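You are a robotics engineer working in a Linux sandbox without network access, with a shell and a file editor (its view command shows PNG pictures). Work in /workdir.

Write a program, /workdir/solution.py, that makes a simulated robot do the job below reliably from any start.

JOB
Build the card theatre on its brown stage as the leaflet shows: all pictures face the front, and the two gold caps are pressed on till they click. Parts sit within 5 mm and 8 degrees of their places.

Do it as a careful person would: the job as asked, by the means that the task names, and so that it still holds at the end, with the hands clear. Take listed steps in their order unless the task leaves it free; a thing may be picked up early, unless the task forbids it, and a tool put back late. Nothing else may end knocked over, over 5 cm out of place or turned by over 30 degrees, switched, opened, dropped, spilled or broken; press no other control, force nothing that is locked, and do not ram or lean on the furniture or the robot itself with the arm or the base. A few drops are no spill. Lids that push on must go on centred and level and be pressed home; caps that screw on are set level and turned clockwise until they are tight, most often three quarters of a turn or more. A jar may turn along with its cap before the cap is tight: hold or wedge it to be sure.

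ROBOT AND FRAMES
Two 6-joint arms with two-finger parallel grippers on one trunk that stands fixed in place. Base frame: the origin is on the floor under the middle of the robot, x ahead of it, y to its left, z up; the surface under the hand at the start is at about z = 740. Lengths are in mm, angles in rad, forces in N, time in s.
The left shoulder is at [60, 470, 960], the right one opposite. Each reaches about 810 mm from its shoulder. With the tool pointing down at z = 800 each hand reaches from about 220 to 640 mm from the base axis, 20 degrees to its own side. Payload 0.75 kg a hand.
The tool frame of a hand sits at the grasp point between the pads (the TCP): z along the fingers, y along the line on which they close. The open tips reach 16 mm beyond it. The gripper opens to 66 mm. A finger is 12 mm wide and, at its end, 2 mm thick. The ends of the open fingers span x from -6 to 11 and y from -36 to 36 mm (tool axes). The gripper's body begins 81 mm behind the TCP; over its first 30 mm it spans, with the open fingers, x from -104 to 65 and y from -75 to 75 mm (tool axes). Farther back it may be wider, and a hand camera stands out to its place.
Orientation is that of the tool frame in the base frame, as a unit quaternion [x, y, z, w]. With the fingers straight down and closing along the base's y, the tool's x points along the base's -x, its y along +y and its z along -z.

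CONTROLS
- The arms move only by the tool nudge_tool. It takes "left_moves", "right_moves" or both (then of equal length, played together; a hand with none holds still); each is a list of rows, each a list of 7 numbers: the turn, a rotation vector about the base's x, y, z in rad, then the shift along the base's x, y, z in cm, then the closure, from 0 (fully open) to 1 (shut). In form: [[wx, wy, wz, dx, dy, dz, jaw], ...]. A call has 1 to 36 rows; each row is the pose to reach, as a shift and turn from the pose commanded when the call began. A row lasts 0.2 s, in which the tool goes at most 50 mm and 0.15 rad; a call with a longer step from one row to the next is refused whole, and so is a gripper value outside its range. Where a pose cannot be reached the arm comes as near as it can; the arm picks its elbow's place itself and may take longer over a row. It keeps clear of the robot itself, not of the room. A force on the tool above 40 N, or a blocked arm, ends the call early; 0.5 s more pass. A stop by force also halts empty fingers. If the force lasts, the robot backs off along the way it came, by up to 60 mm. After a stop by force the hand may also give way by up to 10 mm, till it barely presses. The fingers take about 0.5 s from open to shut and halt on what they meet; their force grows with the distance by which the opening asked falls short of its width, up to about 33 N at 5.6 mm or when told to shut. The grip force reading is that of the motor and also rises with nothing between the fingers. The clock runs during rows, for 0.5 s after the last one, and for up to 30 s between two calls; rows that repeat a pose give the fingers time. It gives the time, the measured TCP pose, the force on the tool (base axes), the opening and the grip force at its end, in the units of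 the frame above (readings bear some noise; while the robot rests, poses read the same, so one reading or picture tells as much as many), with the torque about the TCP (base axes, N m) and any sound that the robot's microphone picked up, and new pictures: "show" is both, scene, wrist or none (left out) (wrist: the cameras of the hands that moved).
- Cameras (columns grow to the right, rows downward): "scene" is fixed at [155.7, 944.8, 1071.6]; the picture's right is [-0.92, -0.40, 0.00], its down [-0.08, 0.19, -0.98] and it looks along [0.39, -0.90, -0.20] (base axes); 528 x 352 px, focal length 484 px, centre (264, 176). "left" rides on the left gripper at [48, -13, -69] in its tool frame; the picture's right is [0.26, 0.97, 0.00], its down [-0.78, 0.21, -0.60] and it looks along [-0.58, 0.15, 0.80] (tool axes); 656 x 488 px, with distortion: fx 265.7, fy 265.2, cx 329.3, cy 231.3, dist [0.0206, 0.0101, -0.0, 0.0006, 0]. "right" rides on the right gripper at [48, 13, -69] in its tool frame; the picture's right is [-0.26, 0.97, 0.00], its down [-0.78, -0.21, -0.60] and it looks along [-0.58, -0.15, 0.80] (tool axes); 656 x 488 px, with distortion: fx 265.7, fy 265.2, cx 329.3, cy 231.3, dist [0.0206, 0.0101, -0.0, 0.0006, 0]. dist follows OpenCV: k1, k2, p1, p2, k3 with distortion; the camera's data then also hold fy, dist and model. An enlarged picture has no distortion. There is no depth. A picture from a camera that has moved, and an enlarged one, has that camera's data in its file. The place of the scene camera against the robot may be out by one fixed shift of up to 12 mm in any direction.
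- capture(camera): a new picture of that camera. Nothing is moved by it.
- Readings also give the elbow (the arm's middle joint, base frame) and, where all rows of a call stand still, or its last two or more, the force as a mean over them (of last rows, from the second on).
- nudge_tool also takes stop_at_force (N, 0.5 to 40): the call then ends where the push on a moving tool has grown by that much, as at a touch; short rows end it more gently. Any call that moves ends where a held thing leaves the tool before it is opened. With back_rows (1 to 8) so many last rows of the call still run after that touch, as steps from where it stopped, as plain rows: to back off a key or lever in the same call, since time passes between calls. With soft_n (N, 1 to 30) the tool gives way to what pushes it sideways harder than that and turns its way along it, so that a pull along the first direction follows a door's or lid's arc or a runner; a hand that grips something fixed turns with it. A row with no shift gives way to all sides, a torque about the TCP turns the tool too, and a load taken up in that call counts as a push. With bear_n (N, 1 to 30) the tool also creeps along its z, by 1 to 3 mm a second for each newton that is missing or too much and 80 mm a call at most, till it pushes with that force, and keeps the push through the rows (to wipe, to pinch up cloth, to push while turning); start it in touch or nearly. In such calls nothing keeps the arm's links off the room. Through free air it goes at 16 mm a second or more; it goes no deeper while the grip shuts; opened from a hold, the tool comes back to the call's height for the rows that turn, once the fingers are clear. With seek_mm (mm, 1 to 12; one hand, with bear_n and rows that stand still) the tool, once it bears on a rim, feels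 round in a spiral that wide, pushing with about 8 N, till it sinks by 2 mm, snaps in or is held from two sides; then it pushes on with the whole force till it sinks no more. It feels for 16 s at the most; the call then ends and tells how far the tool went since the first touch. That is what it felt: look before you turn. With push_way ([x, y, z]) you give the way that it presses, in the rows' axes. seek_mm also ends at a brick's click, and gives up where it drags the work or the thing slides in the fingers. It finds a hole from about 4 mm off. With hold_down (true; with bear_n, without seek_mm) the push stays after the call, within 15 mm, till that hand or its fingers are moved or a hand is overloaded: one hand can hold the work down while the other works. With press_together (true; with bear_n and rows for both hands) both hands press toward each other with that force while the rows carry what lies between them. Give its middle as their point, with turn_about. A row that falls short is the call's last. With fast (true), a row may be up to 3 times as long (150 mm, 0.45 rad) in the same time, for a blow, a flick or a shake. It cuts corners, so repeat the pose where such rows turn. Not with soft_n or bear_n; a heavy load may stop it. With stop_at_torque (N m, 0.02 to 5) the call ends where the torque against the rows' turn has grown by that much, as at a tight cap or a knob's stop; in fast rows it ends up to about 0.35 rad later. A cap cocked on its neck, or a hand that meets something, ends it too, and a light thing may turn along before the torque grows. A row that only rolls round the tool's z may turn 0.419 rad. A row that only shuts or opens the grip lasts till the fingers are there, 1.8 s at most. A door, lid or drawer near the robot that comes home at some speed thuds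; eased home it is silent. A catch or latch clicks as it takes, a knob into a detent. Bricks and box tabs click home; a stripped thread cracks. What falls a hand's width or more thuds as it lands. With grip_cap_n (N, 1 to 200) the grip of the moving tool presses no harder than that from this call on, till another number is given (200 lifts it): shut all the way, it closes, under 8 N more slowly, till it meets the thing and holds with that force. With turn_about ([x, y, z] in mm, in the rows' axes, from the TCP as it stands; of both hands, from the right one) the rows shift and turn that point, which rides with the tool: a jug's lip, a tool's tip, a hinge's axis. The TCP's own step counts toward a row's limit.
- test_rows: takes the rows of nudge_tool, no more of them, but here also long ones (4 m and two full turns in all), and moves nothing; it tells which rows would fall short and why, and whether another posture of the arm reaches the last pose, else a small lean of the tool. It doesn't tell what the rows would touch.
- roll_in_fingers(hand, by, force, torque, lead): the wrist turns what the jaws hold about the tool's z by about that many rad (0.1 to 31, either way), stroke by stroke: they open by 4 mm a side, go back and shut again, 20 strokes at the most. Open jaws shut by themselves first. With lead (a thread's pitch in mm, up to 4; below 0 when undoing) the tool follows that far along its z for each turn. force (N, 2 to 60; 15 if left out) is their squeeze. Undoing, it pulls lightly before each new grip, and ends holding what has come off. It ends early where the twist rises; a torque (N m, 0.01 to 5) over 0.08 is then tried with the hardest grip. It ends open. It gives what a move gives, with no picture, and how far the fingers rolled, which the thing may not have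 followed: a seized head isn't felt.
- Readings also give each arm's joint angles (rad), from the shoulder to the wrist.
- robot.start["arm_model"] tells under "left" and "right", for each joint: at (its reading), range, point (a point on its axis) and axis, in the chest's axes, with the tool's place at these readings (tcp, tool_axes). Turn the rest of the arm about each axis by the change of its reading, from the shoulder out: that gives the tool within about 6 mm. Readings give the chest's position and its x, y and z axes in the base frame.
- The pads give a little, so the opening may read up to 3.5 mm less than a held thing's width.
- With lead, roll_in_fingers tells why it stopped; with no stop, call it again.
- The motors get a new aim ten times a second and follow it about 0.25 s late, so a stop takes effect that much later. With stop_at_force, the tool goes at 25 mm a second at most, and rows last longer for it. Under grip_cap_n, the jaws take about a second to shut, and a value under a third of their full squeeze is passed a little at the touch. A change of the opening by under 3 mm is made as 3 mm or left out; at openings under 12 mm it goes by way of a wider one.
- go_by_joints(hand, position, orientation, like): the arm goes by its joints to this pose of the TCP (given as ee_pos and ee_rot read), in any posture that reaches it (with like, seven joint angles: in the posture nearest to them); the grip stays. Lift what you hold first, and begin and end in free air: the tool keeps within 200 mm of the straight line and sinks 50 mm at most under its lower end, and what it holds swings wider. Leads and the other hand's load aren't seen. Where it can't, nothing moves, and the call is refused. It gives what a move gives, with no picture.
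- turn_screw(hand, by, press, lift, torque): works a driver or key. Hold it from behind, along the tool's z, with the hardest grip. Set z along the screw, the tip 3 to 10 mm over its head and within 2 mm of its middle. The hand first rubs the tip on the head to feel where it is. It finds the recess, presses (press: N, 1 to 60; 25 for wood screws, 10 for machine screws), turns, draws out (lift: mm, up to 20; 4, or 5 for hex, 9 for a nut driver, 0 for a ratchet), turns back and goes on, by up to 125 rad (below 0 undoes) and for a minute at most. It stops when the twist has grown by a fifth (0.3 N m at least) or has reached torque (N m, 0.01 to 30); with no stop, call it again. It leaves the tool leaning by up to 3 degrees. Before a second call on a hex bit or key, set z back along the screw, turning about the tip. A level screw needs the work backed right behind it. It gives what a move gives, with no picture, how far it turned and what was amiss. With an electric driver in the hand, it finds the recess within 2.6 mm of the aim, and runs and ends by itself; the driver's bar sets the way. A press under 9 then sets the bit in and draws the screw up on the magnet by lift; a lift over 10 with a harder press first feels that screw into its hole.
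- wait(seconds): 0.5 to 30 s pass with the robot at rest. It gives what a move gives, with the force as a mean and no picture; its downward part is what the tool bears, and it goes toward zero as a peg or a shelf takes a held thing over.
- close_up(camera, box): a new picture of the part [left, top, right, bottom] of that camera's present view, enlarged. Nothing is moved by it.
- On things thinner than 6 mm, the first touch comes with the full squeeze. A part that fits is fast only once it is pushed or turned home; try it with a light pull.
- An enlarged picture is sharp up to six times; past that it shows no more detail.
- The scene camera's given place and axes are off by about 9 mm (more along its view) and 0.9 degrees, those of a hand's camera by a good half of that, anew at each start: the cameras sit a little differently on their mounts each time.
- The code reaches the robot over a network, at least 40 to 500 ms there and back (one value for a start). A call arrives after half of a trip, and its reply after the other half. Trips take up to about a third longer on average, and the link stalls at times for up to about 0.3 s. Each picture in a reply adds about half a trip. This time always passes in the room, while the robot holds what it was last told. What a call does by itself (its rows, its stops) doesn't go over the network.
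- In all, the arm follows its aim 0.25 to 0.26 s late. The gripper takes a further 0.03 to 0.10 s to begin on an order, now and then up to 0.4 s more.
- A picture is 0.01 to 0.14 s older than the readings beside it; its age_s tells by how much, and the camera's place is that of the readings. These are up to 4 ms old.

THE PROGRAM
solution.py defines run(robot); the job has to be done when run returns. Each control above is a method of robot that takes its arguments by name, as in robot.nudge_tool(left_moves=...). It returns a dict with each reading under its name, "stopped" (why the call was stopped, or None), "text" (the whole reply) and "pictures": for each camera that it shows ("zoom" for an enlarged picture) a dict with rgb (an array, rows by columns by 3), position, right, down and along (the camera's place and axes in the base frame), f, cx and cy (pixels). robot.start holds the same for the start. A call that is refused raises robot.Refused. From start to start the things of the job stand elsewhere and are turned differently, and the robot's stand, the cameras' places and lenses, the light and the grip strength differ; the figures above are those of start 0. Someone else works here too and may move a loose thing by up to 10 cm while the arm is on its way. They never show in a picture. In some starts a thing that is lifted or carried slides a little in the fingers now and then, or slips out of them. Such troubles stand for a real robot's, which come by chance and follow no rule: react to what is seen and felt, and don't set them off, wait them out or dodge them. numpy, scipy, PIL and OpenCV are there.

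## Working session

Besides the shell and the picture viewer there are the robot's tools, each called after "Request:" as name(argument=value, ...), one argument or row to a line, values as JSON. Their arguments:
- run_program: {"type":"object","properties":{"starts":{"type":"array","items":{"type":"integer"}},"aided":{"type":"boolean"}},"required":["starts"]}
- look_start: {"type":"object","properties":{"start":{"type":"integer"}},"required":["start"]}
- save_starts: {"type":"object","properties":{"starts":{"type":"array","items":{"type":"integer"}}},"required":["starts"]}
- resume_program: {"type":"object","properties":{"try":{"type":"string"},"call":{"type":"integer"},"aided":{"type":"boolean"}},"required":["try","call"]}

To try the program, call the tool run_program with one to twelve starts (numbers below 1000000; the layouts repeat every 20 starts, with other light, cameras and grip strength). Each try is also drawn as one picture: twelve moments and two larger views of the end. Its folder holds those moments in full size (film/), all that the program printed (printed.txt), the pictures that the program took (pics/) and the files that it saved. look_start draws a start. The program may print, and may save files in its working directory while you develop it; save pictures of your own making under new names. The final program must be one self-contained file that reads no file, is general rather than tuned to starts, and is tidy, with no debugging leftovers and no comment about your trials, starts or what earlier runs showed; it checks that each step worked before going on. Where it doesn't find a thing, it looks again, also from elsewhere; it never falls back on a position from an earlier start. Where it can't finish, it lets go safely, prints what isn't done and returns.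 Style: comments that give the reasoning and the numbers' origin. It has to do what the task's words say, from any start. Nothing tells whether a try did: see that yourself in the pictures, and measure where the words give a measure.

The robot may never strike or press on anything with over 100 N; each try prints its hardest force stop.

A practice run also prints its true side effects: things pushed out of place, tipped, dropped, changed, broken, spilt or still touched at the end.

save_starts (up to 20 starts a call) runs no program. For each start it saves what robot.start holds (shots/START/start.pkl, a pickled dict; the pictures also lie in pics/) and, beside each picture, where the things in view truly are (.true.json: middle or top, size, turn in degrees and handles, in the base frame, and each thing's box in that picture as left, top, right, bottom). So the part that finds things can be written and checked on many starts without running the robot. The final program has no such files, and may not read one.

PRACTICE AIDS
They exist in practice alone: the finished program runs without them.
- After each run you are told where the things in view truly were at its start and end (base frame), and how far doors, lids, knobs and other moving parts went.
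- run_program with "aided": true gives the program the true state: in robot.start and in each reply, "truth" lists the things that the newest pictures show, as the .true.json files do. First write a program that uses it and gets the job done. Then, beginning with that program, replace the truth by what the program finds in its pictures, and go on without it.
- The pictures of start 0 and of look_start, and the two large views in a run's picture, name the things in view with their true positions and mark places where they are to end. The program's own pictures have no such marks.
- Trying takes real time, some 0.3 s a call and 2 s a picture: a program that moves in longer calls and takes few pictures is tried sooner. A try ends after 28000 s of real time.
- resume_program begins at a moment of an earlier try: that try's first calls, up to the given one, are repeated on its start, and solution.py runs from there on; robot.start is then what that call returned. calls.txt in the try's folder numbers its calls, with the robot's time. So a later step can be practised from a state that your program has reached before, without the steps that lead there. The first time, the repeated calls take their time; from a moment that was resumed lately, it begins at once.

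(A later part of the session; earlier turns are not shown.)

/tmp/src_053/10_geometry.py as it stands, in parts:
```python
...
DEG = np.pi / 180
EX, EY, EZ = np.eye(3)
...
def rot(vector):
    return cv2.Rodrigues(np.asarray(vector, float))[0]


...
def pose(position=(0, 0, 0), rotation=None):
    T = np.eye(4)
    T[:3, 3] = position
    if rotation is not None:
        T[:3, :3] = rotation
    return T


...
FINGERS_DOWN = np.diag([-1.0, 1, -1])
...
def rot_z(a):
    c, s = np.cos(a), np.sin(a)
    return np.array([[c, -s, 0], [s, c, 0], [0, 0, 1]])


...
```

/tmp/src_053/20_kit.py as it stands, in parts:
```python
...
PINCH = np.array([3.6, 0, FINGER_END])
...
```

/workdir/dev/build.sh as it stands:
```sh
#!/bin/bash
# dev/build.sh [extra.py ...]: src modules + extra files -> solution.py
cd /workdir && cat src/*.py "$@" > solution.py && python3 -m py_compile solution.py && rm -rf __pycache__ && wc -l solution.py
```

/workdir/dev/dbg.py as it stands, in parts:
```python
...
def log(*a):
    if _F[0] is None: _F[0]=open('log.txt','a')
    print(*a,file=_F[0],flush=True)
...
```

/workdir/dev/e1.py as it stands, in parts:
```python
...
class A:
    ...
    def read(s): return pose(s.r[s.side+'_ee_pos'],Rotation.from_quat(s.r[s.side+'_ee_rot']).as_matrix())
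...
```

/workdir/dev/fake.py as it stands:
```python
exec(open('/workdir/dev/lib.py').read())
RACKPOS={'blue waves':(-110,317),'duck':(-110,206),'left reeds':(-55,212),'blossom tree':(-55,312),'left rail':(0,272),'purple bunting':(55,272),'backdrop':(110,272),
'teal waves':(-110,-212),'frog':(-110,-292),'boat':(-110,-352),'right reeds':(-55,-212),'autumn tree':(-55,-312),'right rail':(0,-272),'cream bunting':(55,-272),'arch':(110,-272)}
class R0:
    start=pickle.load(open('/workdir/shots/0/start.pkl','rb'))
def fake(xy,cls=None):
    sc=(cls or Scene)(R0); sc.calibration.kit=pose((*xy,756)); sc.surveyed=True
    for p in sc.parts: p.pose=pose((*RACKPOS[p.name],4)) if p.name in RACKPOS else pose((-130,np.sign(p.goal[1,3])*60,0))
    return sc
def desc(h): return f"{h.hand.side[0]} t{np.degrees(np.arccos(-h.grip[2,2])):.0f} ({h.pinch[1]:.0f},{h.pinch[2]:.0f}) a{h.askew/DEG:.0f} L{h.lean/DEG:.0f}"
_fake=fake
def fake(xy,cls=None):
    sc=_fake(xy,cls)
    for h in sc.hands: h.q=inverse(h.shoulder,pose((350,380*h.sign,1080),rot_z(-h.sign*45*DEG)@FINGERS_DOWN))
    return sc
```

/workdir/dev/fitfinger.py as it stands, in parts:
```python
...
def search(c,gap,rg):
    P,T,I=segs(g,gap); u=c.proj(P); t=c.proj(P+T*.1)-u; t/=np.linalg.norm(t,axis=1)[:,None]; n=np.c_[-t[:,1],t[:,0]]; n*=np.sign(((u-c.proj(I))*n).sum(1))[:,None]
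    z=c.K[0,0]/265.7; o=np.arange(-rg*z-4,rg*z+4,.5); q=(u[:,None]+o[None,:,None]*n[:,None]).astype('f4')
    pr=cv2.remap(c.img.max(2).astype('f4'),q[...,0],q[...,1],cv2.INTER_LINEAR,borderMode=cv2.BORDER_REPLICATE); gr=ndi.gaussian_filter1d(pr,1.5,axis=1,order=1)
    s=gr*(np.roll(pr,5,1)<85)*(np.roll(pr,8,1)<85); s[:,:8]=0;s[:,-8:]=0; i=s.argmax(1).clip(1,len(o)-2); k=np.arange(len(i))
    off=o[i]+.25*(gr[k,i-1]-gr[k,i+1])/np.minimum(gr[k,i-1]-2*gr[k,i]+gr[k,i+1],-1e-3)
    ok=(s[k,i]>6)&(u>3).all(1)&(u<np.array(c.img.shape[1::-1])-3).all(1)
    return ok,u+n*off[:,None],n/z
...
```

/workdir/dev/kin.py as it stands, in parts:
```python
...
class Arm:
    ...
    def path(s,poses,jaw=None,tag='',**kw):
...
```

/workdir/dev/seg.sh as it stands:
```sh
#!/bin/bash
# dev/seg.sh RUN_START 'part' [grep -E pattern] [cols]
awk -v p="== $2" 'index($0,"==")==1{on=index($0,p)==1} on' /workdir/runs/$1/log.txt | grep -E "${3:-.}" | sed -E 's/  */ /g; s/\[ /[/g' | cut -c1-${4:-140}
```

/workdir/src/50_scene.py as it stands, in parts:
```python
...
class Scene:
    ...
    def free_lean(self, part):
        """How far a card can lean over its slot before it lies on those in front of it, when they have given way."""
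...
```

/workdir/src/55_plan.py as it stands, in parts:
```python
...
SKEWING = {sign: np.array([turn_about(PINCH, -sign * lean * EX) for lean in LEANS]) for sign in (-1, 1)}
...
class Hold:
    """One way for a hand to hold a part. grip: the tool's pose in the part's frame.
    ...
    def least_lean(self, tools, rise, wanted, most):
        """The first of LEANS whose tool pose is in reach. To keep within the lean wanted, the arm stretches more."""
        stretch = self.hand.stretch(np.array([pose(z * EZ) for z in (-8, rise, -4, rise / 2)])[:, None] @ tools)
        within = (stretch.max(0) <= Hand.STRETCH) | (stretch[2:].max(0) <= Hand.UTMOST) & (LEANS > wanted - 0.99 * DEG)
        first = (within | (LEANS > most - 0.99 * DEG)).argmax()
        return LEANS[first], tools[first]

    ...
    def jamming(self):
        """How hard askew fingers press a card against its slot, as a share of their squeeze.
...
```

```bash
cd /workdir && dev/seg.sh 061_start83 arch '==|stand|steer|jaw|SETB|\^|!!| [RDG] |held' 160 | head -34; python3 - <<'EOF'
import cv2,numpy as np
ims=[cv2.imread(f'/workdir/runs/060_start75/ov/{n:03d}_own.jpg') for n in (3,7,11,12)]
cv2.imwrite('/tmp/a.png',np.vstack([np.hstack(ims[:2]),np.hstack(ims[2:])]))
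EOF
```

```text
== arch r t56 (-86,126) a16 L0 c535 t959 real1123
 stand arch #1 549 1.00 [0. 1.4 0.6 0.3 0.6 0.1]
 jaw r 22.0 [0.5 -0.4 0. -0.4 -0.2 0.2] c540 t968 gap 21.8 F [-10.2, 1.6, 1.5]
 steer r True 0 [0.2 -0.1 -1.6 0. 0.3 -0.3] s586 c541 t971 gap 21.8 F [-4.6, -0.1, 1.7]
 steer r False 4 [0.9 -0.3 1.1 0.1 -0.3 -0.2] s592 c546 t979 gap 21.8 F [17.0, -1.0, -2.3]
 jaw r 0 [-1.4 0.7 0.2 0. -0. 0.5] c547 t980 gap 4.2 F [11.6, -1.7, 0.5]
 G [4.8 -85.8 126.9] | [711, -236, 828] y-90 t1 #2
 ^ [1. -82.9 138.8] g3.8 s592 [-1 -1 -5]
 D | [709, -235, 837] y-90 t2 #3
 ^ [0.2 -81.3 144. ] g3.6 s593 [-5 -1 -5]
 D | [709, -234, 841] y-91 t2 #4
 !! c550 987.7 stopped in row 4 (right hand): the held thing left the tool; the commanded pose is now the measured one []
 ^ [3.5 -81.8 148.6] g0.0 s595 [14 0 -1]
SETBACK the right arm was stopped c550 move < draw_out < take < fetch < build < persist < go < run < <module> < _run_code < _run_
 jaw l 65.9 [0.1 -0.1 0.2 0.1 -0.1 0. ] c553 t991 gap 65.9 F [-10.4, 2.7, -1.5]
 jaw r 15.0 [-0.2 0.4 5.1 0.1 -0.1 0.1] c557 t996 gap 15.0 F [-14.3, 0.4, 0.5]
SETBACK the arch isn't to be seen c600 find < build < persist < go < run < <module> < _run_code < _run_module_as_main
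 jaw l 65.9 [0. -0.1 -0. -0.1 0. 0. ] c603 t1068 gap 65.9 F [2.7, -2.2, 1.3]
 jaw r 15.0 [0. -0. 0.2 -0. 0. -0. ] c607 t1072 gap 15.0 F [-0.6, -0.3, -1.6]
SETBACK the arch isn't to be seen c650 find < build < persist < go < run < <module> < _run_code < _run_module_as_main
 jaw l 65.9 [0.3 -0.3 0.3 -0.1 -0.1 -0. ] c653 t1138 gap 65.9 F [3.3, -1.7, -0.3]
 jaw r 15.0 [-0. 0. 0.2 0.1 0. -0. ] c657 t1142 gap 15.0 F [-2.0, -0.3, -1.7]
SETBACK the arch isn't to be seen c700 find < build < persist < go < run < <module> < _run_code < _run_module_as_main
 jaw l 65.9 [-0.1 -0. -0. 0. 0. -0. ] c703 t1210 gap 65.9 F [3.8, -1.6, 1.1]
 jaw r 15.0 [-0.4 0.3 0. 0.1 0.1 -0.1] c707 t1214 gap 15.0 F [0.1, 0.9, -1.6]
SETBACK the arch isn't to be seen c750 find < build < persist < go < run < <module> < _run_code < _run_module_as_main
 ~~~~~~~~~~~^^^^^^^^^^^^^^^^
 ~~~~^^^^^^^^^^^^
 ~~~~~~~~~^^^^^^
```

View /tmp/a.png

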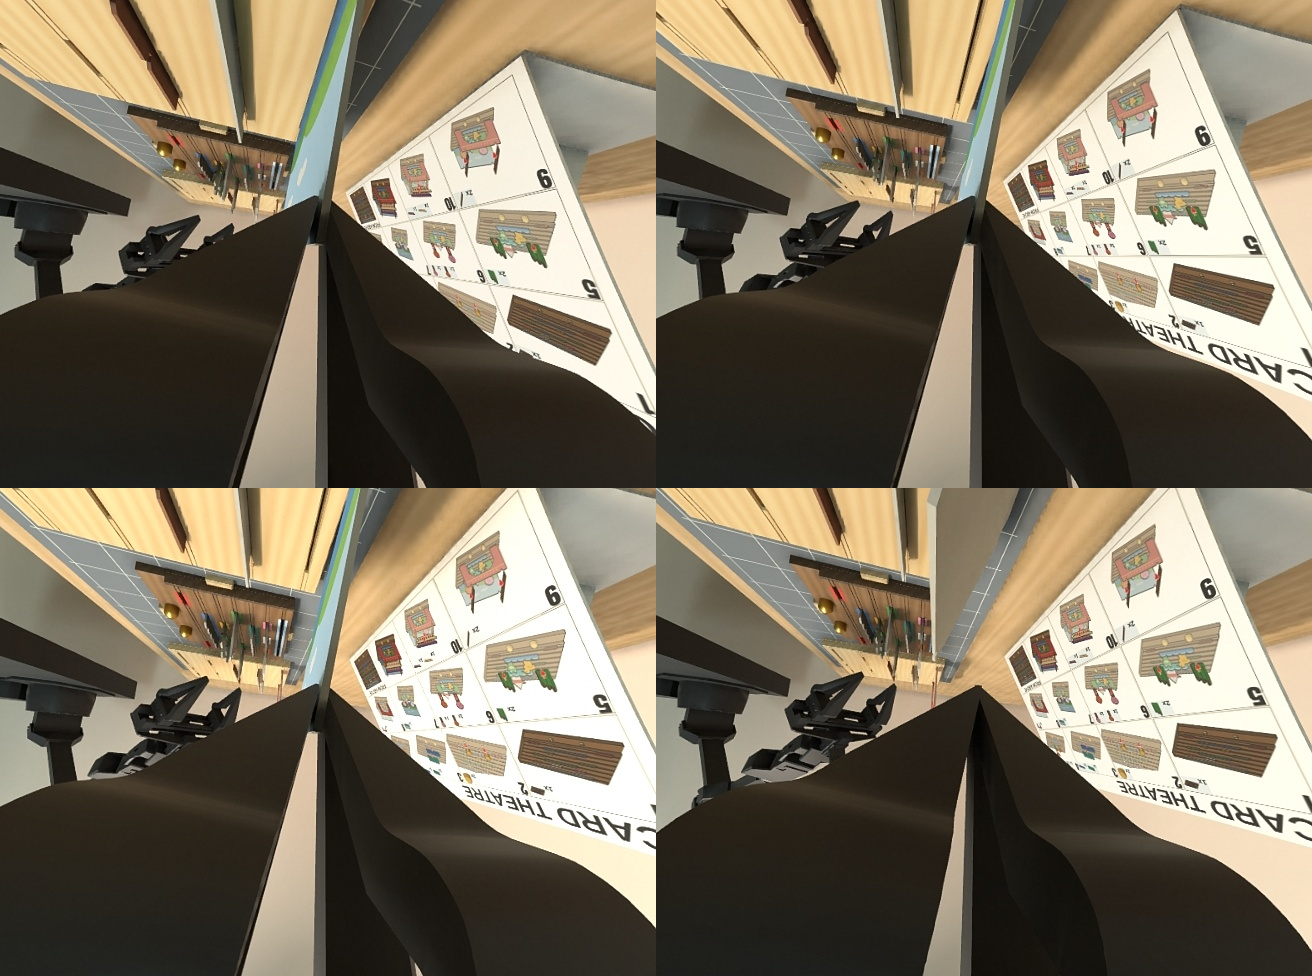

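```bash
cd /workdir && cat dev/w3.py | cut -c1-250; for r in 45 48 53 58; do python3 dev/w3.py $r 0|grep -E 'arch|backdrop' | cut -c1-150; done; grep -l "held thing left" runs/*/log.txt | while read f; do echo $f $(awk '/^==/{l=$0} /held thing left/{print l " :: " $0}' $f | cut -c1-110); done
```

```text
import glob,re,sys,os
lo=int(sys.argv[1]); amin=float(sys.argv[2])
def nums(s): return [float(x) for x in re.findall(r'-?\d+\.?\d*',s)]
rows=[]
for f in sorted(glob.glob('/workdir/runs/*/log.txt')):
    run=os.path.basename(os.path.dirname(f))
    if int(run[:3])<lo or run[:3]=='058': continue
    head=None
    for l in open(f):
        s=l.strip()
        if s.startswith('=='):
            m=re.match(r'== (.*? a(\d+)) L',s); head=m[1] if float(m[2])>=amin else None; ups=[]; g=None
        elif not head: continue
        elif re.match(r'jaw . 0 ',s) and g is None: g=re.search(r'gap (\S+)',s)[1]
        elif s.startswith('^'): ups.append(nums(s)[:3])
        elif s.startswith(('held','SETBACK')) and ups:
            c=re.search(r'chg \[(.*?)\]',s); c=nums(c[1]) if c else None
            jump=[round(a-b) for a,b in zip(ups[-1],ups[-2])] if len(ups)>1 else ''
            rows.append(f"{head:34} {run[:3]}_{run[9:]} g{g} n{len(ups)} {jump} "+(f"slid {c[0]:.0f},{c[2]:.0f} turn {c[4]:.0f}" if c else s[8:40])); head=None
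for r in sorted(rows): print(r)
arch r t0 (0,112) a0               053_47 g1.6 n1  slid 0,-0 turn 0
arch r t0 (0,124) a0               053_49 g1.4 n1  slid -1,-0 turn -0
arch r t24 (-1,114) a0             053_58 g1.2 n1  slid 0,0 turn 0
arch r t32 (-3,128) a11            059_71 g3.1 n2 [2, 1, 9] slid 0,0 turn 0
arch r t32 (-64,125) a24           059_102 g5.8 n4 [2, -1, 4] slid 0,-0 turn 1
arch r t32 (-64,125) a24           059_82 g5.5 n5 [3, 0, 12] slid -0,2 turn 5
arch r t40 (1,123) a0              053_53 g1.4 n1  slid 0,0 turn -0
arch r t48 (-22,119) a0            053_54 g1.8 n1  slid -0,-0 turn -0
arch r t48 (-88,122) a6            059_60 g2.1 n2 [3, 0, 11] slid -0,-1 turn 0
arch r t56 (-27,122) a7            053_55 g2.5 n4 [3, -2, 9] slid 0,-0 turn -0
arch r t56 (-86,126) a16           059_63 g4.2 n3 [1, -1, 10] slid -1,0 turn -1
arch r t56 (-86,126) a16           059_83 g4.1 n3 [-2, 0, 4] the right arm was stopped c550 m
arch r t56 (-86,126) a16           061_83 g4.2 n3 [3, 0, 5] the right arm was stopped c550 m
arch r t56 (-86,126) a18           059_64 g4.8 n2 [1, -1, 8] slid 0,-1 turn 1
arch r t64 (-28,128) a17           053_44 g7.8 n7 [3, -2, 9] slid 1,0 turn 0
arch r t64 (-28,128) a17           053_52 g4.4 n9 [14, -27, 15] the right arm was stopped c575 m
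arch r t64 (-28,128) a21           053_62 g11.4 n8 [3, -11, 10] slid 7,4 turn -0
arch r t64 (-90,125) a17           059_72 g4.4 n5 [1, 0, 9] slid -1,1 turn 2
backdrop l t40 (15,123) a0         053_58 g1.6 n1  slid -0,1 turn -0
backdrop l t48 (22,119) a0         053_49 g1.7 n1  slid -1,-0 turn 0
backdrop l t48 (22,119) a0         053_54 g1.8 n1  slid -0,0 turn 0
backdrop l t48 (88,122) a17        059_102 g4.1 n2 [6, 0, 14] slid 0,2 turn 0
backdrop l t48 (88,122) a17        059_82 g3.9 n10 [2, 1, 11] slid 8,10 turn 6
backdrop l t48 (88,122) a20        059_83 g4.6 n2 [4, 0, 11] slid -0,3 turn 2
backdrop l t48 (88,122) a7         059_75 g2.4 n3 [0, 0, 4] the left arm was stopped c489 mo
backdrop l t48 (88,122) a7         060_75 g2.4 n2 [1, 0, 6] the left arm was stopped c496 mo
backdrop l t48 (88,122) a9         059_60 g2.5 n4 [1, 0, 6] slid 0,1 turn 1
backdrop l t56 (27,122) a0         053_47 g1.8 n1  slid 1,-1 turn -0
backdrop l t56 (27,122) a5         053_55 g2.2 n1  slid -0,0 turn 0
backdrop l t56 (49,122) a0         053_53 g1.8 n1  slid -0,1 turn 0
backdrop l t56 (86,126) a17        053_44 g3.9 n4 [2, 8, 9] slid -4,2 turn 3
backdrop l t56 (86,126) a17        059_64 g4.5 n1  slid 1,1 turn 4
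backdrop l t56 (90,128) a20        053_52 g4.4 n7 [0, 2, 4] slid 2,0 turn 6
backdrop l t56 (90,128) a21        059_72 g4.4 n11 [0, 2, 7] slid 2,5 turn 13
backdrop l t64 (28,128) a16        053_62 g3.9 n3 [5, 3, 16] slid 2,1 turn 3
backdrop l t64 (86,123) a0         059_71 g1.6 n1  slid -0,1 turn 0
backdrop l t64 (90,125) a16        059_63 g3.8 n3 [2, 0, 8] slid 2,2 turn 2
arch r t0 (0,112) a0               053_47 g1.6 n1  slid 0,-0 turn 0
arch r t0 (0,124) a0               053_49 g1.4 n1  slid -1,-0 turn -0
arch r t24 (-1,114) a0             053_58 g1.2 n1  slid 0,0 turn 0
arch r t32 (-3,128) a11            059_71 g3.1 n2 [2, 1, 9] slid 0,0 turn 0
arch r t32 (-64,125) a24           059_102 g5.8 n4 [2, -1, 4] slid 0,-0 turn 1
arch r t32 (-64,125) a24           059_82 g5.5 n5 [3, 0, 12] slid -0,2 turn 5
arch r t40 (1,123) a0              053_53 g1.4 n1  slid 0,0 turn -0
arch r t48 (-22,119) a0            053_54 g1.8 n1  slid -0,-0 turn -0
arch r t48 (-88,122) a6            059_60 g2.1 n2 [3, 0, 11] slid -0,-1 turn 0
arch r t56 (-27,122) a7            053_55 g2.5 n4 [3, -2, 9] slid 0,-0 turn -0
arch r t56 (-86,126) a16           059_63 g4.2 n3 [1, -1, 10] slid -1,0 turn -1
arch r t56 (-86,126) a16           059_83 g4.1 n3 [-2, 0, 4] the right arm was stopped c550 m
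arch r t56 (-86,126) a16           061_83 g4.2 n3 [3, 0, 5] the right arm was stopped c550 m
arch r t56 (-86,126) a18           059_64 g4.8 n2 [1, -1, 8] slid 0,-1 turn 1
arch r t64 (-28,128) a17           053_44 g7.8 n7 [3, -2, 9] slid 1,0 turn 0
arch r t64 (-28,128) a17           053_52 g4.4 n9 [14, -27, 15] the right arm was stopped c575 m
arch r t64 (-28,128) a21           053_62 g11.4 n8 [3, -11, 10] slid 7,4 turn -0
arch r t64 (-90,125) a17           059_72 g4.4 n5 [1, 0, 9] slid -1,1 turn 2
backdrop l t40 (15,123) a0         053_58 g1.6 n1  slid -0,1 turn -0
backdrop l t48 (22,119) a0         053_49 g1.7 n1  slid -1,-0 turn 0
backdrop l t48 (22,119) a0         053_54 g1.8 n1  slid -0,0 turn 0
backdrop l t48 (88,122) a17        059_102 g4.1 n2 [6, 0, 14] slid 0,2 turn 0
backdrop l t48 (88,122) a17        059_82 g3.9 n10 [2, 1, 11] slid 8,10 turn 6
backdrop l t48 (88,122) a20        059_83 g4.6 n2 [4, 0, 11] slid -0,3 turn 2
backdrop l t48 (88,122) a7         059_75 g2.4 n3 [0, 0, 4] the left arm was stopped c489 mo
backdrop l t48 (88,122) a7         060_75 g2.4 n2 [1, 0, 6] the left arm was stopped c496 mo
backdrop l t48 (88,122) a9         059_60 g2.5 n4 [1, 0, 6] slid 0,1 turn 1
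backdrop l t56 (27,122) a0         053_47 g1.8 n1  slid 1,-1 turn -0
backdrop l t56 (27,122) a5         053_55 g2.2 n1  slid -0,0 turn 0
backdrop l t56 (49,122) a0         053_53 g1.8 n1  slid -0,1 turn 0
backdrop l t56 (86,126) a17        053_44 g3.9 n4 [2, 8, 9] slid -4,2 turn 3
backdrop l t56 (86,126) a17        059_64 g4.5 n1  slid 1,1 turn 4
backdrop l t56 (90,128) a20        053_52 g4.4 n7 [0, 2, 4] slid 2,0 turn 6
backdrop l t56 (90,128) a21        059_72 g4.4 n11 [0, 2, 7] slid 2,5 turn 13
backdrop l t64 (28,128) a16        053_62 g3.9 n3 [5, 3, 16] slid 2,1 turn 3
backdrop l t64 (86,123) a0         059_71 g1.6 n1  slid -0,1 turn 0
backdrop l t64 (90,125) a16        059_63 g3.8 n3 [2, 0, 8] slid 2,2 turn 2
arch r t0 (0,112) a0               053_47 g1.6 n1  slid 0,-0 turn 0
arch r t0 (0,124) a0               053_49 g1.4 n1  slid -1,-0 turn -0
arch r t24 (-1,114) a0             053_58 g1.2 n1  slid 0,0 turn 0
arch r t32 (-3,128) a11            059_71 g3.1 n2 [2, 1, 9] slid 0,0 turn 0
arch r t32 (-64,125) a24           059_102 g5.8 n4 [2, -1, 4] slid 0,-0 turn 1
arch r t32 (-64,125) a24           059_82 g5.5 n5 [3, 0, 12] slid -0,2 turn 5
arch r t40 (1,123) a0              053_53 g1.4 n1  slid 0,0 turn -0
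arch r t48 (-22,119) a0            053_54 g1.8 n1  slid -0,-0 turn -0
arch r t48 (-88,122) a6            059_60 g2.1 n2 [3, 0, 11] slid -0,-1 turn 0
arch r t56 (-27,122) a7            053_55 g2.5 n4 [3, -2, 9] slid 0,-0 turn -0
arch r t56 (-86,126) a16           059_63 g4.2 n3 [1, -1, 10] slid -1,0 turn -1
arch r t56 (-86,126) a16           059_83 g4.1 n3 [-2, 0, 4] the right arm was stopped c550 m
arch r t56 (-86,126) a16           061_83 g4.2 n3 [3, 0, 5] the right arm was stopped c550 m
arch r t56 (-86,126) a18           059_64 g4.8 n2 [1, -1, 8] slid 0,-1 turn 1
arch r t64 (-28,128) a17           053_44 g7.8 n7 [3, -2, 9] slid 1,0 turn 0
arch r t64 (-28,128) a17           053_52 g4.4 n9 [14, -27, 15] the right arm was stopped c575 m
arch r t64 (-28,128) a21           053_62 g11.4 n8 [3, -11, 10] slid 7,4 turn -0
arch r t64 (-90,125) a17           059_72 g4.4 n5 [1, 0, 9] slid -1,1 turn 2
backdrop l t40 (15,123) a0         053_58 g1.6 n1  slid -0,1 turn -0
backdrop l t48 (22,119) a0         053_49 g1.7 n1  slid -1,-0 turn 0
backdrop l t48 (22,119) a0         053_54 g1.8 n1  slid -0,0 turn 0
backdrop l t48 (88,122) a17        059_102 g4.1 n2 [6, 0, 14] slid 0,2 turn 0
backdrop l t48 (88,122) a17        059_82 g3.9 n10 [2, 1, 11] slid 8,10 turn 6
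backdrop l t48 (88,122) a20        059_83 g4.6 n2 [4, 0, 11] slid -0,3 turn 2
backdrop l t48 (88,122) a7         059_75 g2.4 n3 [0, 0, 4] the left arm was stopped c489 mo
backdrop l t48 (88,122) a7         060_75 g2.4 n2 [1, 0, 6] the left arm was stopped c496 mo
backdrop l t48 (88,122) a9         059_60 g2.5 n4 [1, 0, 6] slid 0,1 turn 1
backdrop l t56 (27,122) a0         053_47 g1.8 n1  slid 1,-1 turn -0
backdrop l t56 (27,122) a5         053_55 g2.2 n1  slid -0,0 turn 0
backdrop l t56 (49,122) a0         053_53 g1.8 n1  slid -0,1 turn 0
backdrop l t56 (86,126) a17        053_44 g3.9 n4 [2, 8, 9] slid -4,2 turn 3
backdrop l t56 (86,126) a17        059_64 g4.5 n1  slid 1,1 turn 4
backdrop l t56 (90,128) a20        053_52 g4.4 n7 [0, 2, 4] slid 2,0 turn 6
backdrop l t56 (90,128) a21        059_72 g4.4 n11 [0, 2, 7] slid 2,5 turn 13
backdrop l t64 (28,128) a16        053_62 g3.9 n3 [5, 3, 16] slid 2,1 turn 3
backdrop l t64 (86,123) a0         059_71 g1.6 n1  slid -0,1 turn 0
backdrop l t64 (90,125) a16        059_63 g3.8 n3 [2, 0, 8] slid 2,2 turn 2
arch r t32 (-3,128) a11            059_71 g3.1 n2 [2, 1, 9] slid 0,0 turn 0
arch r t32 (-64,125) a24           059_102 g5.8 n4 [2, -1, 4] slid 0,-0 turn 1
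arch r t32 (-64,125) a24           059_82 g5.5 n5 [3, 0, 12] slid -0,2 turn 5
arch r t48 (-88,122) a6            059_60 g2.1 n2 [3, 0, 11] slid -0,-1 turn 0
arch r t56 (-86,126) a16           059_63 g4.2 n3 [1, -1, 10] slid -1,0 turn -1
arch r t56 (-86,126) a16           059_83 g4.1 n3 [-2, 0, 4] the right arm was stopped c550 m
arch r t56 (-86,126) a16           061_83 g4.2 n3 [3, 0, 5] the right arm was stopped c550 m
arch r t56 (-86,126) a18           059_64 g4.8 n2 [1, -1, 8] slid 0,-1 turn 1
arch r t64 (-90,125) a17           059_72 g4.4 n5 [1, 0, 9] slid -1,1 turn 2
backdrop l t48 (88,122) a17        059_102 g4.1 n2 [6, 0, 14] slid 0,2 turn 0
backdrop l t48 (88,122) a17        059_82 g3.9 n10 [2, 1, 11] slid 8,10 turn 6
backdrop l t48 (88,122) a20        059_83 g4.6 n2 [4, 0, 11] slid -0,3 turn 2
backdrop l t48 (88,122) a7         059_75 g2.4 n3 [0, 0, 4] the left arm was stopped c489 mo
backdrop l t48 (88,122) a7         060_75 g2.4 n2 [1, 0, 6] the left arm was stopped c496 mo
backdrop l t48 (88,122) a9         059_60 g2.5 n4 [1, 0, 6] slid 0,1 turn 1
backdrop l t56 (86,126) a17        059_64 g4.5 n1  slid 1,1 turn 4
backdrop l t56 (90,128) a21        059_72 g4.4 n11 [0, 2, 7] slid 2,5 turn 13
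backdrop l t64 (86,123) a0         059_71 g1.6 n1  slid -0,1 turn 0
backdrop l t64 (90,125) a16        059_63 g3.8 n3 [2, 0, 8] slid 2,2 turn 2
runs/047_start42/log.txt == arch r t48 (-16,130) a22 L0 c547 t993 real683 :: !! c560 1020.3 stopped in row 7 (right hand): the held
runs/052_start52/log.txt :: !! c533 789.9 stopped in row 2 (right hand): the held thing left the tool; the commanded pose is now t
runs/053_start52/log.txt == arch r t64 (-28,128) a17 L0 c553 t784 real1161 :: !! c575 812.8 stopped in row 1 (right hand): the held
runs/053_start55/log.txt == teal waves l t56 (29,28) a4 L7 c203 t276 real397 :: !! c217 302.4 stopped in row 2 (left hand): the hel
runs/059_start75/log.txt == backdrop l t48 (88,122) a7 L7 c473 t682 real914 :: !! c489 713.4 stopped in row 11 (left hand): the hel
runs/059_start83/log.txt == arch r t56 (-86,126) a16 L0 c534 t956 real1261 :: !! c550 989.2 stopped in row 10 (right hand): the hel
runs/060_start75/log.txt == backdrop l t48 (88,122) a7 L7 c474 t684 real770 :: !! c496 722.2 stopped in row 1 (left hand): the held
runs/061_start83/log.txt == arch r t56 (-86,126) a16 L0 c535 t959 real1123 :: !! c550 987.7 stopped in row 4 (right hand): the held
```

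```bash
cd /workdir && cat > dev/w4.py <<'EOF'
import glob,re,sys,os
def nums(s): return [float(x) for x in re.findall(r'-?\d+\.?\d*',s)]
n=0
for f in sorted(glob.glob('/workdir/runs/*/log.txt')):
    run=os.path.basename(os.path.dirname(f))
    if int(run[:3])<int(sys.argv[1]) or run[:3]=='058': continue
    head=None
    for l in open(f):
        s=l.strip()
        if s.startswith('=='): head=re.sub(r' c\d+ t.*','',s[3:]); k=0
        elif head and s.startswith('>'): head=None
        elif head and s.startswith('held'):
            c=nums(re.search(r'chg \[(.*?)\]',s)[1]); k+=1; n+=1
            if max(abs(c[0]),abs(c[2]))>2.5 or abs(c[4])>4: print(f"{run[:3]}_{run[9:]} {head[:60]} k{k} {c[0]:.0f},{c[2]:.0f} turn {c[4]:.0f}")
print(n)
EOF
python3 dev/w4.py 48
```

```text
048_41 blue waves l t40 (-1,23) a0 L0 k2 2,3 turn 0
048_41 frog r t0 (0,38) a0 L0 k1 3,-1 turn -5
048_41 right rail r t0 (0,20) a0 L0 k1 1,5 turn 7
048_46 cream bunting r t40 (-14,26) a0 L0 k1 1,-3 turn 0
048_47 blue waves l t40 (-1,23) a0 L0 k1 -3,10 turn 0
048_47 blue waves l t39 (-1,23) a0 L0 k1 -14,15 turn 0
048_47 blue waves l t39 (-1,23) a0 L0 k2 4,-6 turn -0
048_47 blue waves l t41 (11,24) a0 L0 k1 -6,8 turn 2
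048_47 blue waves l t43 (21,25) a0 L0 k1 10,-7 turn 0
048_49 autumn tree r t0 (0,84) a0 L0 k2 0,5 turn 0
048_52 backdrop l t56 (90,128) a20 L15 k1 2,1 turn 11
048_52 arch r t65 (-28,127) a0 L0 > l t48 (18,124) a25 L0 k1 -0,2 turn 6
048_55 teal waves l t56 (29,28) a4 L7 k1 -3,2 turn -28
048_55 left reeds l t24 (4,55) a0 L3 k1 2,3 turn 2
053_44 boat r t40 (-2,58) a0 L40 > l t48 (8,44) a4 L29 k1 4,6 turn 2
053_44 backdrop l t56 (86,126) a17 L14 k1 -4,2 turn 3
053_49 blue waves l t16 (11,21) a0 L0 k1 -2,-3 turn -0
053_49 blue waves l t16 (11,21) a0 L0 k2 2,4 turn -0
053_52 backdrop l t56 (90,128) a20 L15 k1 2,0 turn 6
053_53 right reeds r t24 (7,47) a0 L0 k1 3,-1 turn 0
053_58 left rail l t0 (6,20) a0 L0 k1 0,3 turn 1
053_62 boat r t40 (1,55) a0 L23 k1 -3,2 turn 1
053_62 arch r t64 (-28,128) a21 L0 k1 7,4 turn -0
053_62 cream bunting r t40 (-48,30) a3 L5 k1 2,-6 turn 1
059_102 boat r t40 (1,55) a0 L24 k1 -3,3 turn 0
059_64 backdrop l t56 (86,126) a17 L14 k1 1,1 turn 4
059_64 cream bunting r t24 (-23,27) a0 L22 > l t56 (15,29) a0 L2 k1 2,1 turn 18
059_71 blue waves l t48 (0,23) a0 L11 k2 3,2 turn -0
059_71 boat r t40 (1,55) a0 L10 k1 1,4 turn 3
059_72 backdrop l t56 (90,128) a21 L15 k1 2,5 turn 13
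059_75 boat r t32 (-7,42) a0 L32 > l t56 (7,46) a0 L16 k1 2,3 turn 5
059_75 left reeds l t24 (4,55) a0 L3 k1 2,3 turn 0
059_75 blossom tree l t56 (5,83) a0 L3 k1 4,2 turn 3
059_82 blue waves l t24 (6,20) a0 L40 > r t56 (-37,22) a0 L0 k1 3,-1 turn -0
059_82 boat r t40 (1,55) a0 L24 k1 -2,3 turn 1
059_82 blossom tree l t48 (4,88) a0 L29 k1 3,3 turn 2
059_82 backdrop l t48 (88,122) a17 L25 > r t56 (-86,118) a25 L15 k1 8,10 turn 6
059_82 arch r t32 (-64,125) a24 L0 k1 -0,2 turn 5
059_82 cream bunting r t40 (-37,26) a0 L8 k1 1,2 turn 16
059_83 backdrop l t48 (88,122) a20 L15 k1 -0,3 turn 2
792
```

```bash
cd /workdir && cat dev/p3.py dev/off.py | cut -c1-240; grep -n "PINCH\b" src/10_geometry.py src/20_kit.py | head; grep -n "WRIST_TO_TCP" src/10_geometry.py | head -3; grep -n -A8 "def finger_corner" src/*.py
```

```text
exec(open('/workdir/dev/fake.py').read())
ALL=[(550,85),(450,-115),(600,-65),(600,35),(500,-115),(500,-15),(450,-65),(400,-65),(500,85),(550,-65),(550,35),(550,-15),(450,35),(400,-115)]
def desc(h): return f"{h.hand.side[0]}t{np.degrees(np.arccos(-h.grip[2,2])):.0f}({h.pinch[1]:.0f},{h.pinch[2]:.0f})"
for xy in eval(sys.argv[1]):
    sc=fake(xy,Job); out=[]
    for i,p in enumerate(sc.parts):
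        if isinstance(p,RoofCard): p.sway=-5
        if len(sys.argv)<3 or i in eval(sys.argv[2]):
          try:
            hs=plan(sc,p); h=hs[0]; s=p.name[:3]+':'+'>'.join(map(desc,hs))+(f'a{h.askew/DEG:.0f}j{h.jamming():.2f}' if h.askew else '')+(f'L{hs[-1].lean/DEG:.0f}' if hs[-1].lean else '')
            st=h.hand.stretch(h.taking)
            out.append(s+(f's{st:.0f}' if st>594 else ''))
          except Setback as e: out.append(p.name+': NONE')
        p.pose=p.goal; p.built=True
    print(xy,' '.join(out),flush=True)
exec(open('/workdir/dev/lib.py').read())
exec(open('/workdir/dev/dbg.py').read())
log=print
def overlay(*a): return ''
class NoRobot: start=None
def ck(run,pat): return restore(NoRobot,sorted(glob.glob(f'/workdir/runs/{run}/ck_*{pat}*'))[-1])
src/20_kit.py:119:PINCH = np.array([3.6, 0, FINGER_END])
83:WRIST_TO_TCP = 199.74
104:    return elbow, wrist, pose(wrist + WRIST_TO_TCP * R[:, 2], R)
113:    w = T[:3, 3] - WRIST_TO_TCP * T[:3, 2] - shoulder
src/20_kit.py:123:def finger_corner(side, gap, near, outside, back):
src/20_kit.py-124-    """A corner of one finger's cross-section, so far back from its end, in the tool frame."""
src/20_kit.py-125-    x = 8.57 + 0.214 * back if near else -1.4 - 0.3415 * back
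src/20_kit.py-126-    y = gap / 2 + (1.62 + 0.405 * back if outside else PAD_SLOPE * back)
src/20_kit.py-127-    return np.array([x, side * y, FINGER_END - back])
src/20_kit.py-128-
src/20_kit.py-129-
src/20_kit.py-130-def finger_edges(gap):
src/20_kit.py-131-    parts, dark, light = [], (30, 30, 30), (190, 180, 160)
```

```bash
cd /workdir && sed -n 112,122p src/20_kit.py; dev/build.sh >/dev/null; cat > dev/p4.py <<'EOF'
exec(open('/workdir/dev/fake.py').read())
def G(sign,t,y,z):
    R = rot(-sign * t*DEG * EX) @ rot_z(-sign * 90 * DEG) @ FINGERS_DOWN
    return pose(np.array([0,sign*y,z]) - R @ PINCH, R)
GR=[(0,0,122),(0,50,122),(16,30,122),(16,55,122),(32,0,122),(32,30,122),(32,58,122),(48,25,122),(48,50,122),(64,45,124),(48,88,122),(64,86,110),(72,86,100),(80,86,115)]
print(' '*22,' '.join(f'{str(g).replace(" ",""):>11}' for g in GR))
for xy in [(600,35),(600,-65),(550,85),(550,35),(550,-15),(550,-65)]:
    sc=fake(xy,Job)
    for i,p in enumerate(sc.parts):
        if i in (11,12):
            p.free_lean=sc.free_lean(p); hand=sc.hands[0] if (sc.hands[0].sign>0)==(i==11) else sc.hands[1]; out=[]
            for g in GR:
                h=Hold(sc,hand,p,G(hand.sign,*g)); a=h.least_lean(p.pose@h.grip@SKEWING[hand.sign],15,40*DEG,40*DEG)[0]
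                out.append(f'{a/DEG:3.0f}/{h.lean/DEG:2.0f}/j{h.jamming()*100:2.0f} ')
            print(f'{str(xy):11}',p.name[:4],f'fl{min(p.free_lean/DEG,99):2.0f}',' '.join(out))
        p.pose=p.goal; p.built=True
EOF
python3 dev/p4.py
```

```text
KIT_EDGES = kit_edges()
ON_STAGE = (np.abs(KIT_EDGES.point[:, 1]) < RACKS[0][2] - 1) & (KIT_EDGES.point[:, 2] > 1)
KIT_POINTS, KIT_COLOURS = kit_colours()

# The finger, measured from its outline at three openings: its end lies 16 mm beyond the TCP, spans x from
# -1.4 to 8.6 mm and is 1.6 mm thick; the slopes are per mm behind the end. The pads meet at their ends.
OPENING, FINGER_END = 66.0, 16.0
PINCH = np.array([3.6, 0, FINGER_END])
PAD_SLOPE = 0.0914


                         (0,0,122)  (0,50,122) (16,30,122) (16,55,122)  (32,0,122) (32,30,122) (32,58,122) (48,25,122) (48,50,122) (64,45,124) (48,88,122) (64,86,110) (72,86,100) (80,86,115)
(600, 35)   back fl15  26/40/j10   23/34/j10   21/29/j13   20/26/j13   19/27/j14   18/23/j14   18/21/j13   17/21/j24   17/18/j15   17/18/j44   18/15/j 5   20/16/j14   23/23/j15   25/27/j17 
(600, 35)   arch fl90  33/39/j10   28/27/j10   25/19/j13   23/15/j13   22/15/j14   21/10/j14   19/ 7/j13   17/ 4/j20   17/ 0/j14   16/ 0/j37   17/ 0/j 5   17/ 0/j12   20/ 0/j13   22/ 0/j14 
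(600, -65)  back fl15  37/40/j10   31/40/j10   27/40/j13   25/40/j13   24/40/j14   22/38/j14   21/33/j13   18/34/j24   18/30/j15   16/33/j44   17/25/j 5   17/29/j14   20/40/j15   21/40/j17 
(600, -65)  arch fl90  24/18/j10   22/10/j10   20/ 5/j13   20/ 3/j13   18/ 2/j14   18/ 0/j14   18/ 0/j13   17/ 0/j20   18/ 0/j14   18/ 0/j37   19/ 0/j 5   21/ 0/j12   25/ 0/j13   27/ 0/j14 
(550, 85)   back fl15  10/26/j10    8/19/j10    7/15/j13    7/14/j13    5/13/j14    5/11/j14    6/ 9/j13    4/ 7/j24    5/ 5/j15    6/ 3/j44    7/ 3/j 5    9/ 0/j14   13/ 3/j15   15/ 4/j17 
(550, 85)   arch fl90  27/40/j10   20/31/j10   16/21/j13   13/16/j13   12/15/j14   10/10/j14    8/ 5/j13    6/ 1/j20    5/ 0/j14    3/ 0/j37    4/ 0/j 5    3/ 0/j12    6/ 0/j13    7/ 0/j14 
(550, 35)   back fl15  13/34/j10   10/26/j10    8/20/j13    7/17/j13    6/18/j14    5/14/j14    5/13/j13    3/11/j24    4/ 9/j15    4/ 7/j44    5/ 6/j 5    6/ 3/j14   10/ 7/j15   11/ 8/j17 
(550, 35)   arch fl90  20/31/j10   15/19/j10   12/11/j13   10/ 7/j13    9/ 6/j14    7/ 1/j14    6/ 0/j13    4/ 0/j20    4/ 0/j14    2/ 0/j37    3/ 0/j 5    4/ 0/j12    7/ 0/j13    8/ 0/j14 
(550, -15)  back fl15  18/40/j10   13/34/j10   10/27/j13    9/24/j13    8/24/j14    6/20/j14    6/17/j13    4/16/j24    3/14/j15    2/12/j44    4/10/j 5    4/ 8/j14    7/12/j15    9/14/j17 
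(550, -15)  arch fl90  15/19/j10   11/10/j10    9/ 3/j13    8/ 0/j13    6/ 0/j14    6/ 0/j14    5/ 0/j13    3/ 0/j20    4/ 0/j14    3/ 0/j37    4/ 0/j 5    5/ 0/j12    9/ 0/j13   10/ 0/j14 
(550, -65)  back fl15  24/40/j10   18/40/j10   14/37/j13   12/32/j13   11/33/j14    9/28/j14    7/23/j13    5/23/j24    4/19/j15    2/17/j44    3/14/j 5    3/14/j14    6/17/j15    8/19/j17 
(550, -65)  arch fl90  11/10/j10    9/ 2/j10    7/ 0/j13    7/ 0/j13    5/ 0/j14    5/ 0/j14    5/ 0/j13    4/ 0/j20    5/ 0/j14    5/ 0/j37    6/ 0/j 5    8/ 0/j12   12/ 0/j13   13/ 0/j14 
```

```bash
cd /workdir && for r in 059_start82 059_start72; do dev/seg.sh $r backdrop '==|stand|jaw . 0|\^|held' 110 | head -16; done; for r in 059_start82 059_start64; do dev/seg.sh $r cream '==|stand|jaw . 0|\^|held' 110 | head -12; done
```

```text
== backdrop l t48 (88,122) a17 L25 > r t56 (-86,118) a25 L15 c602 t782 real1026
 stand backdrop #87 347 0.89 [0.6 -0.1 0.7 -0.6 -0.8 0. ]
 jaw l 0 [-1.3 -0.3 -0. -0. 0.2 -0.3] c614 t805 gap 3.9 F [-16.4, 1.6, 1.4]
 ^ [1.8 86.6 132.6] g3.4 s597 [2 0 -4]
 ^ [-2. 85.8 133.4] g3.1 s595 [4 1 -3]
 ^ [0.4 83.3 141.8] g3.1 s598 [-11 0 2]
 ^ [0. 83.3 141.8] g3.1 s600 [-17 0 -2]
 ^ [-0. 83.4 142.4] g2.9 s600 [-16 0 -2]
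 ^ [0. 82.9 146.8] g2.9 s601 [-17 0 -1]
 ^ [0.8 82.3 148. ] g2.9 s603 [0 0 0]
 ^ [2. 83.1 153.6] g2.9 s603 [8 -1 -3]
 ^ [-1.2 82.8 154.1] g2.6 s603 [17 -1 -2]
 ^ [0.6 83.8 164.7] g1.3 s604 [-13 0 -1]
 held #88 779 0.93 chg [7.9 -0.9 9.5 0.6 6.1 -0.3] off [-301.6 74.2 99.8 -303.8 75.1 82.7] rot [6.3 0.3 -0.8] 
 jaw r 0 [0.8 -0.5 0. -0.1 0.2 -0.1] c641 t846 gap 1.6 F [-6.4, -4.2, 0.9]
 held #89 729 0.85 chg [0.5 1.1 1.3 -0.8 -0.1 0.2] off [-1.2 1.1 114.6 -0.2 1.2 115.3] rot [-0.3 -21.7 0.4] c6
== backdrop l t56 (90,128) a21 L15 c466 t753 real1018
 stand backdrop #88 318 0.90 [-0.7 -1.4 -0.7 -0.2 -2.3 0.1]
 jaw l 0 [-0.1 0.1 0.4 0. -0.1 -0.3] c476 t776 gap 4.4 F [-14.9, -1.7, 0.9]
 ^ [1.8 85.8 137.8] g4.4 s593 [1 -1 -6]
 ^ [0.6 85.6 142.6] g3.7 s592 [21 3 -3]
 ^ [-0.9 85.2 143.9] g3.7 s593 [-4 -1 -5]
 ^ [0.8 84.2 150.4] g3.3 s596 [-19 -4 1]
 ^ [1.3 83.8 157. ] g3.0 s597 [16 2 -2]
 ^ [0.3 84.1 157.2] g3.0 s597 [21 3 -3]
 ^ [-1.1 82.8 159.2] g3.0 s597 [4 0 -6]
 ^ [-0.1 81.9 165.4] g3.0 s598 [-20 -4 -2]
 ^ [-0.3 81.3 166.3] g3.0 s599 [-18 -4 -3]
 ^ [1.1 81.8 172.5] g3.0 s600 [-20 -3 0]
 ^ [0.9 83.8 179.3] g1.5 s601 [14 3 -2]
 held #89 714 0.92 chg [1.6 -0.4 5.2 0.6 13.1 -0.3] off [1.5 25.7 118.1 14.6 29.9 84.7] rot [13.2 -22.5 2.4] c
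== backdrop l t69 (95,132) a19 L15 c504 t826 real1112
== cream bunting r t40 (-37,26) a0 L8 c876 t1184 real1595
 stand cream bunting #130 283 0.83 [-1.9 -1.2 -0.7 0.2 4.7 -0.2]
 jaw r 0 [-0.5 0. -0.1 0. 0.2 -0.1] c887 t1203 gap 1.6 F [-5.4, -0.7, 1.5]
 ^ [-0.8 -37.3 27.5] g1.6 s592 [7 2 -12]
 ^ [-1.4 -35.9 36.3] g1.6 s590 [6 3 -8]
 stand backdrop #131 137 0.94 [-0.1 0.1 -0.2 -0.2 -2. -0. ]
 stand arch #132 483 1.00 [0.1 -0.9 0. -0.1 -3. -0. ]
 held #133 520 0.95 chg [0.7 0.3 2.2 -0.6 15.8 0.3] off [12.7 -3.9 26.1 2.3 1.8 66.6] rot [-15.5 -13.6 -2. ] c
== cream bunting r t56 (-39,28) a0 L0 c906 t1240 real1662
 stand backdrop #134 51 0.96 [0.2 0.1 0.1 -0. -2.2 -0.1]
 stand arch #135 492 0.99 [0.2 -1. 0. -0.1 -3. 0. ]
 held #136 591 0.97 chg [0.4 0.3 -0.4 0.4 0.3 -0. ] off [2.2 -1.3 33. 1.5 -1.3 33.6] rot [-0.2 -0.3 -0.3] c913
== cream bunting r t24 (-23,27) a0 L22 > l t56 (15,29) a0 L2 c704 t987 real1370
 stand cream bunting #132 277 0.79 [1. -0.1 0.5 0.2 -0.1 -0.1]
 jaw r 0 [-0.1 0.1 -0. 0. 0. 0. ] c716 t1005 gap 1.3 F [13.8, 2.0, -0.3]
 ^ [-3.6 -21.2 38.4] g1.3 s589 [-3 -1 -7]
 held #133 543 0.89 chg [2.3 1.1 1. -0.7 17.7 0.4] off [-209.1 -44. -30.3 -209. -36.6 17.3] rot [-17.7 1.2 -0.
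== cream bunting r t42 (-22,31) a0 L22 > l t48 (36,27) a0 L3 c734 t1037 real1434
 held #134 573 0.94 chg [-0.6 -0.3 -0.6 -0. 0. -0.3] off [-204.3 -39.8 6.3 -204.7 -39.8 5.8] rot [0.2 -0. -0.1
 jaw l 0 [0.4 0.1 0.5 0. -0.1 -0.1] c749 t1061 gap 1.6 F [-1.2, 0.1, -0.7]
 stand backdrop #136 150 0.94 [0. 0.4 -0.1 0.1 -2. 0.2]
 stand arch #137 468 0.98 [0.2 0.1 -0. 0. -3. 0. ]
 held #138 582 0.96 chg [0.4 -0.2 0.6 1. -0.4 -0.4] off [6.2 -0.6 53.1 5. -0.6 54. ] rot [-0.4 -8.2 -0.4] c759
 held #140 591 0.97 chg [0.2 0. -0.4 -0.5 0.1 0.2] off [-0.5 -0.6 7.5 0.6 -0.6 7.9] rot [-0.2 -0.6 0.4] c764 t
```

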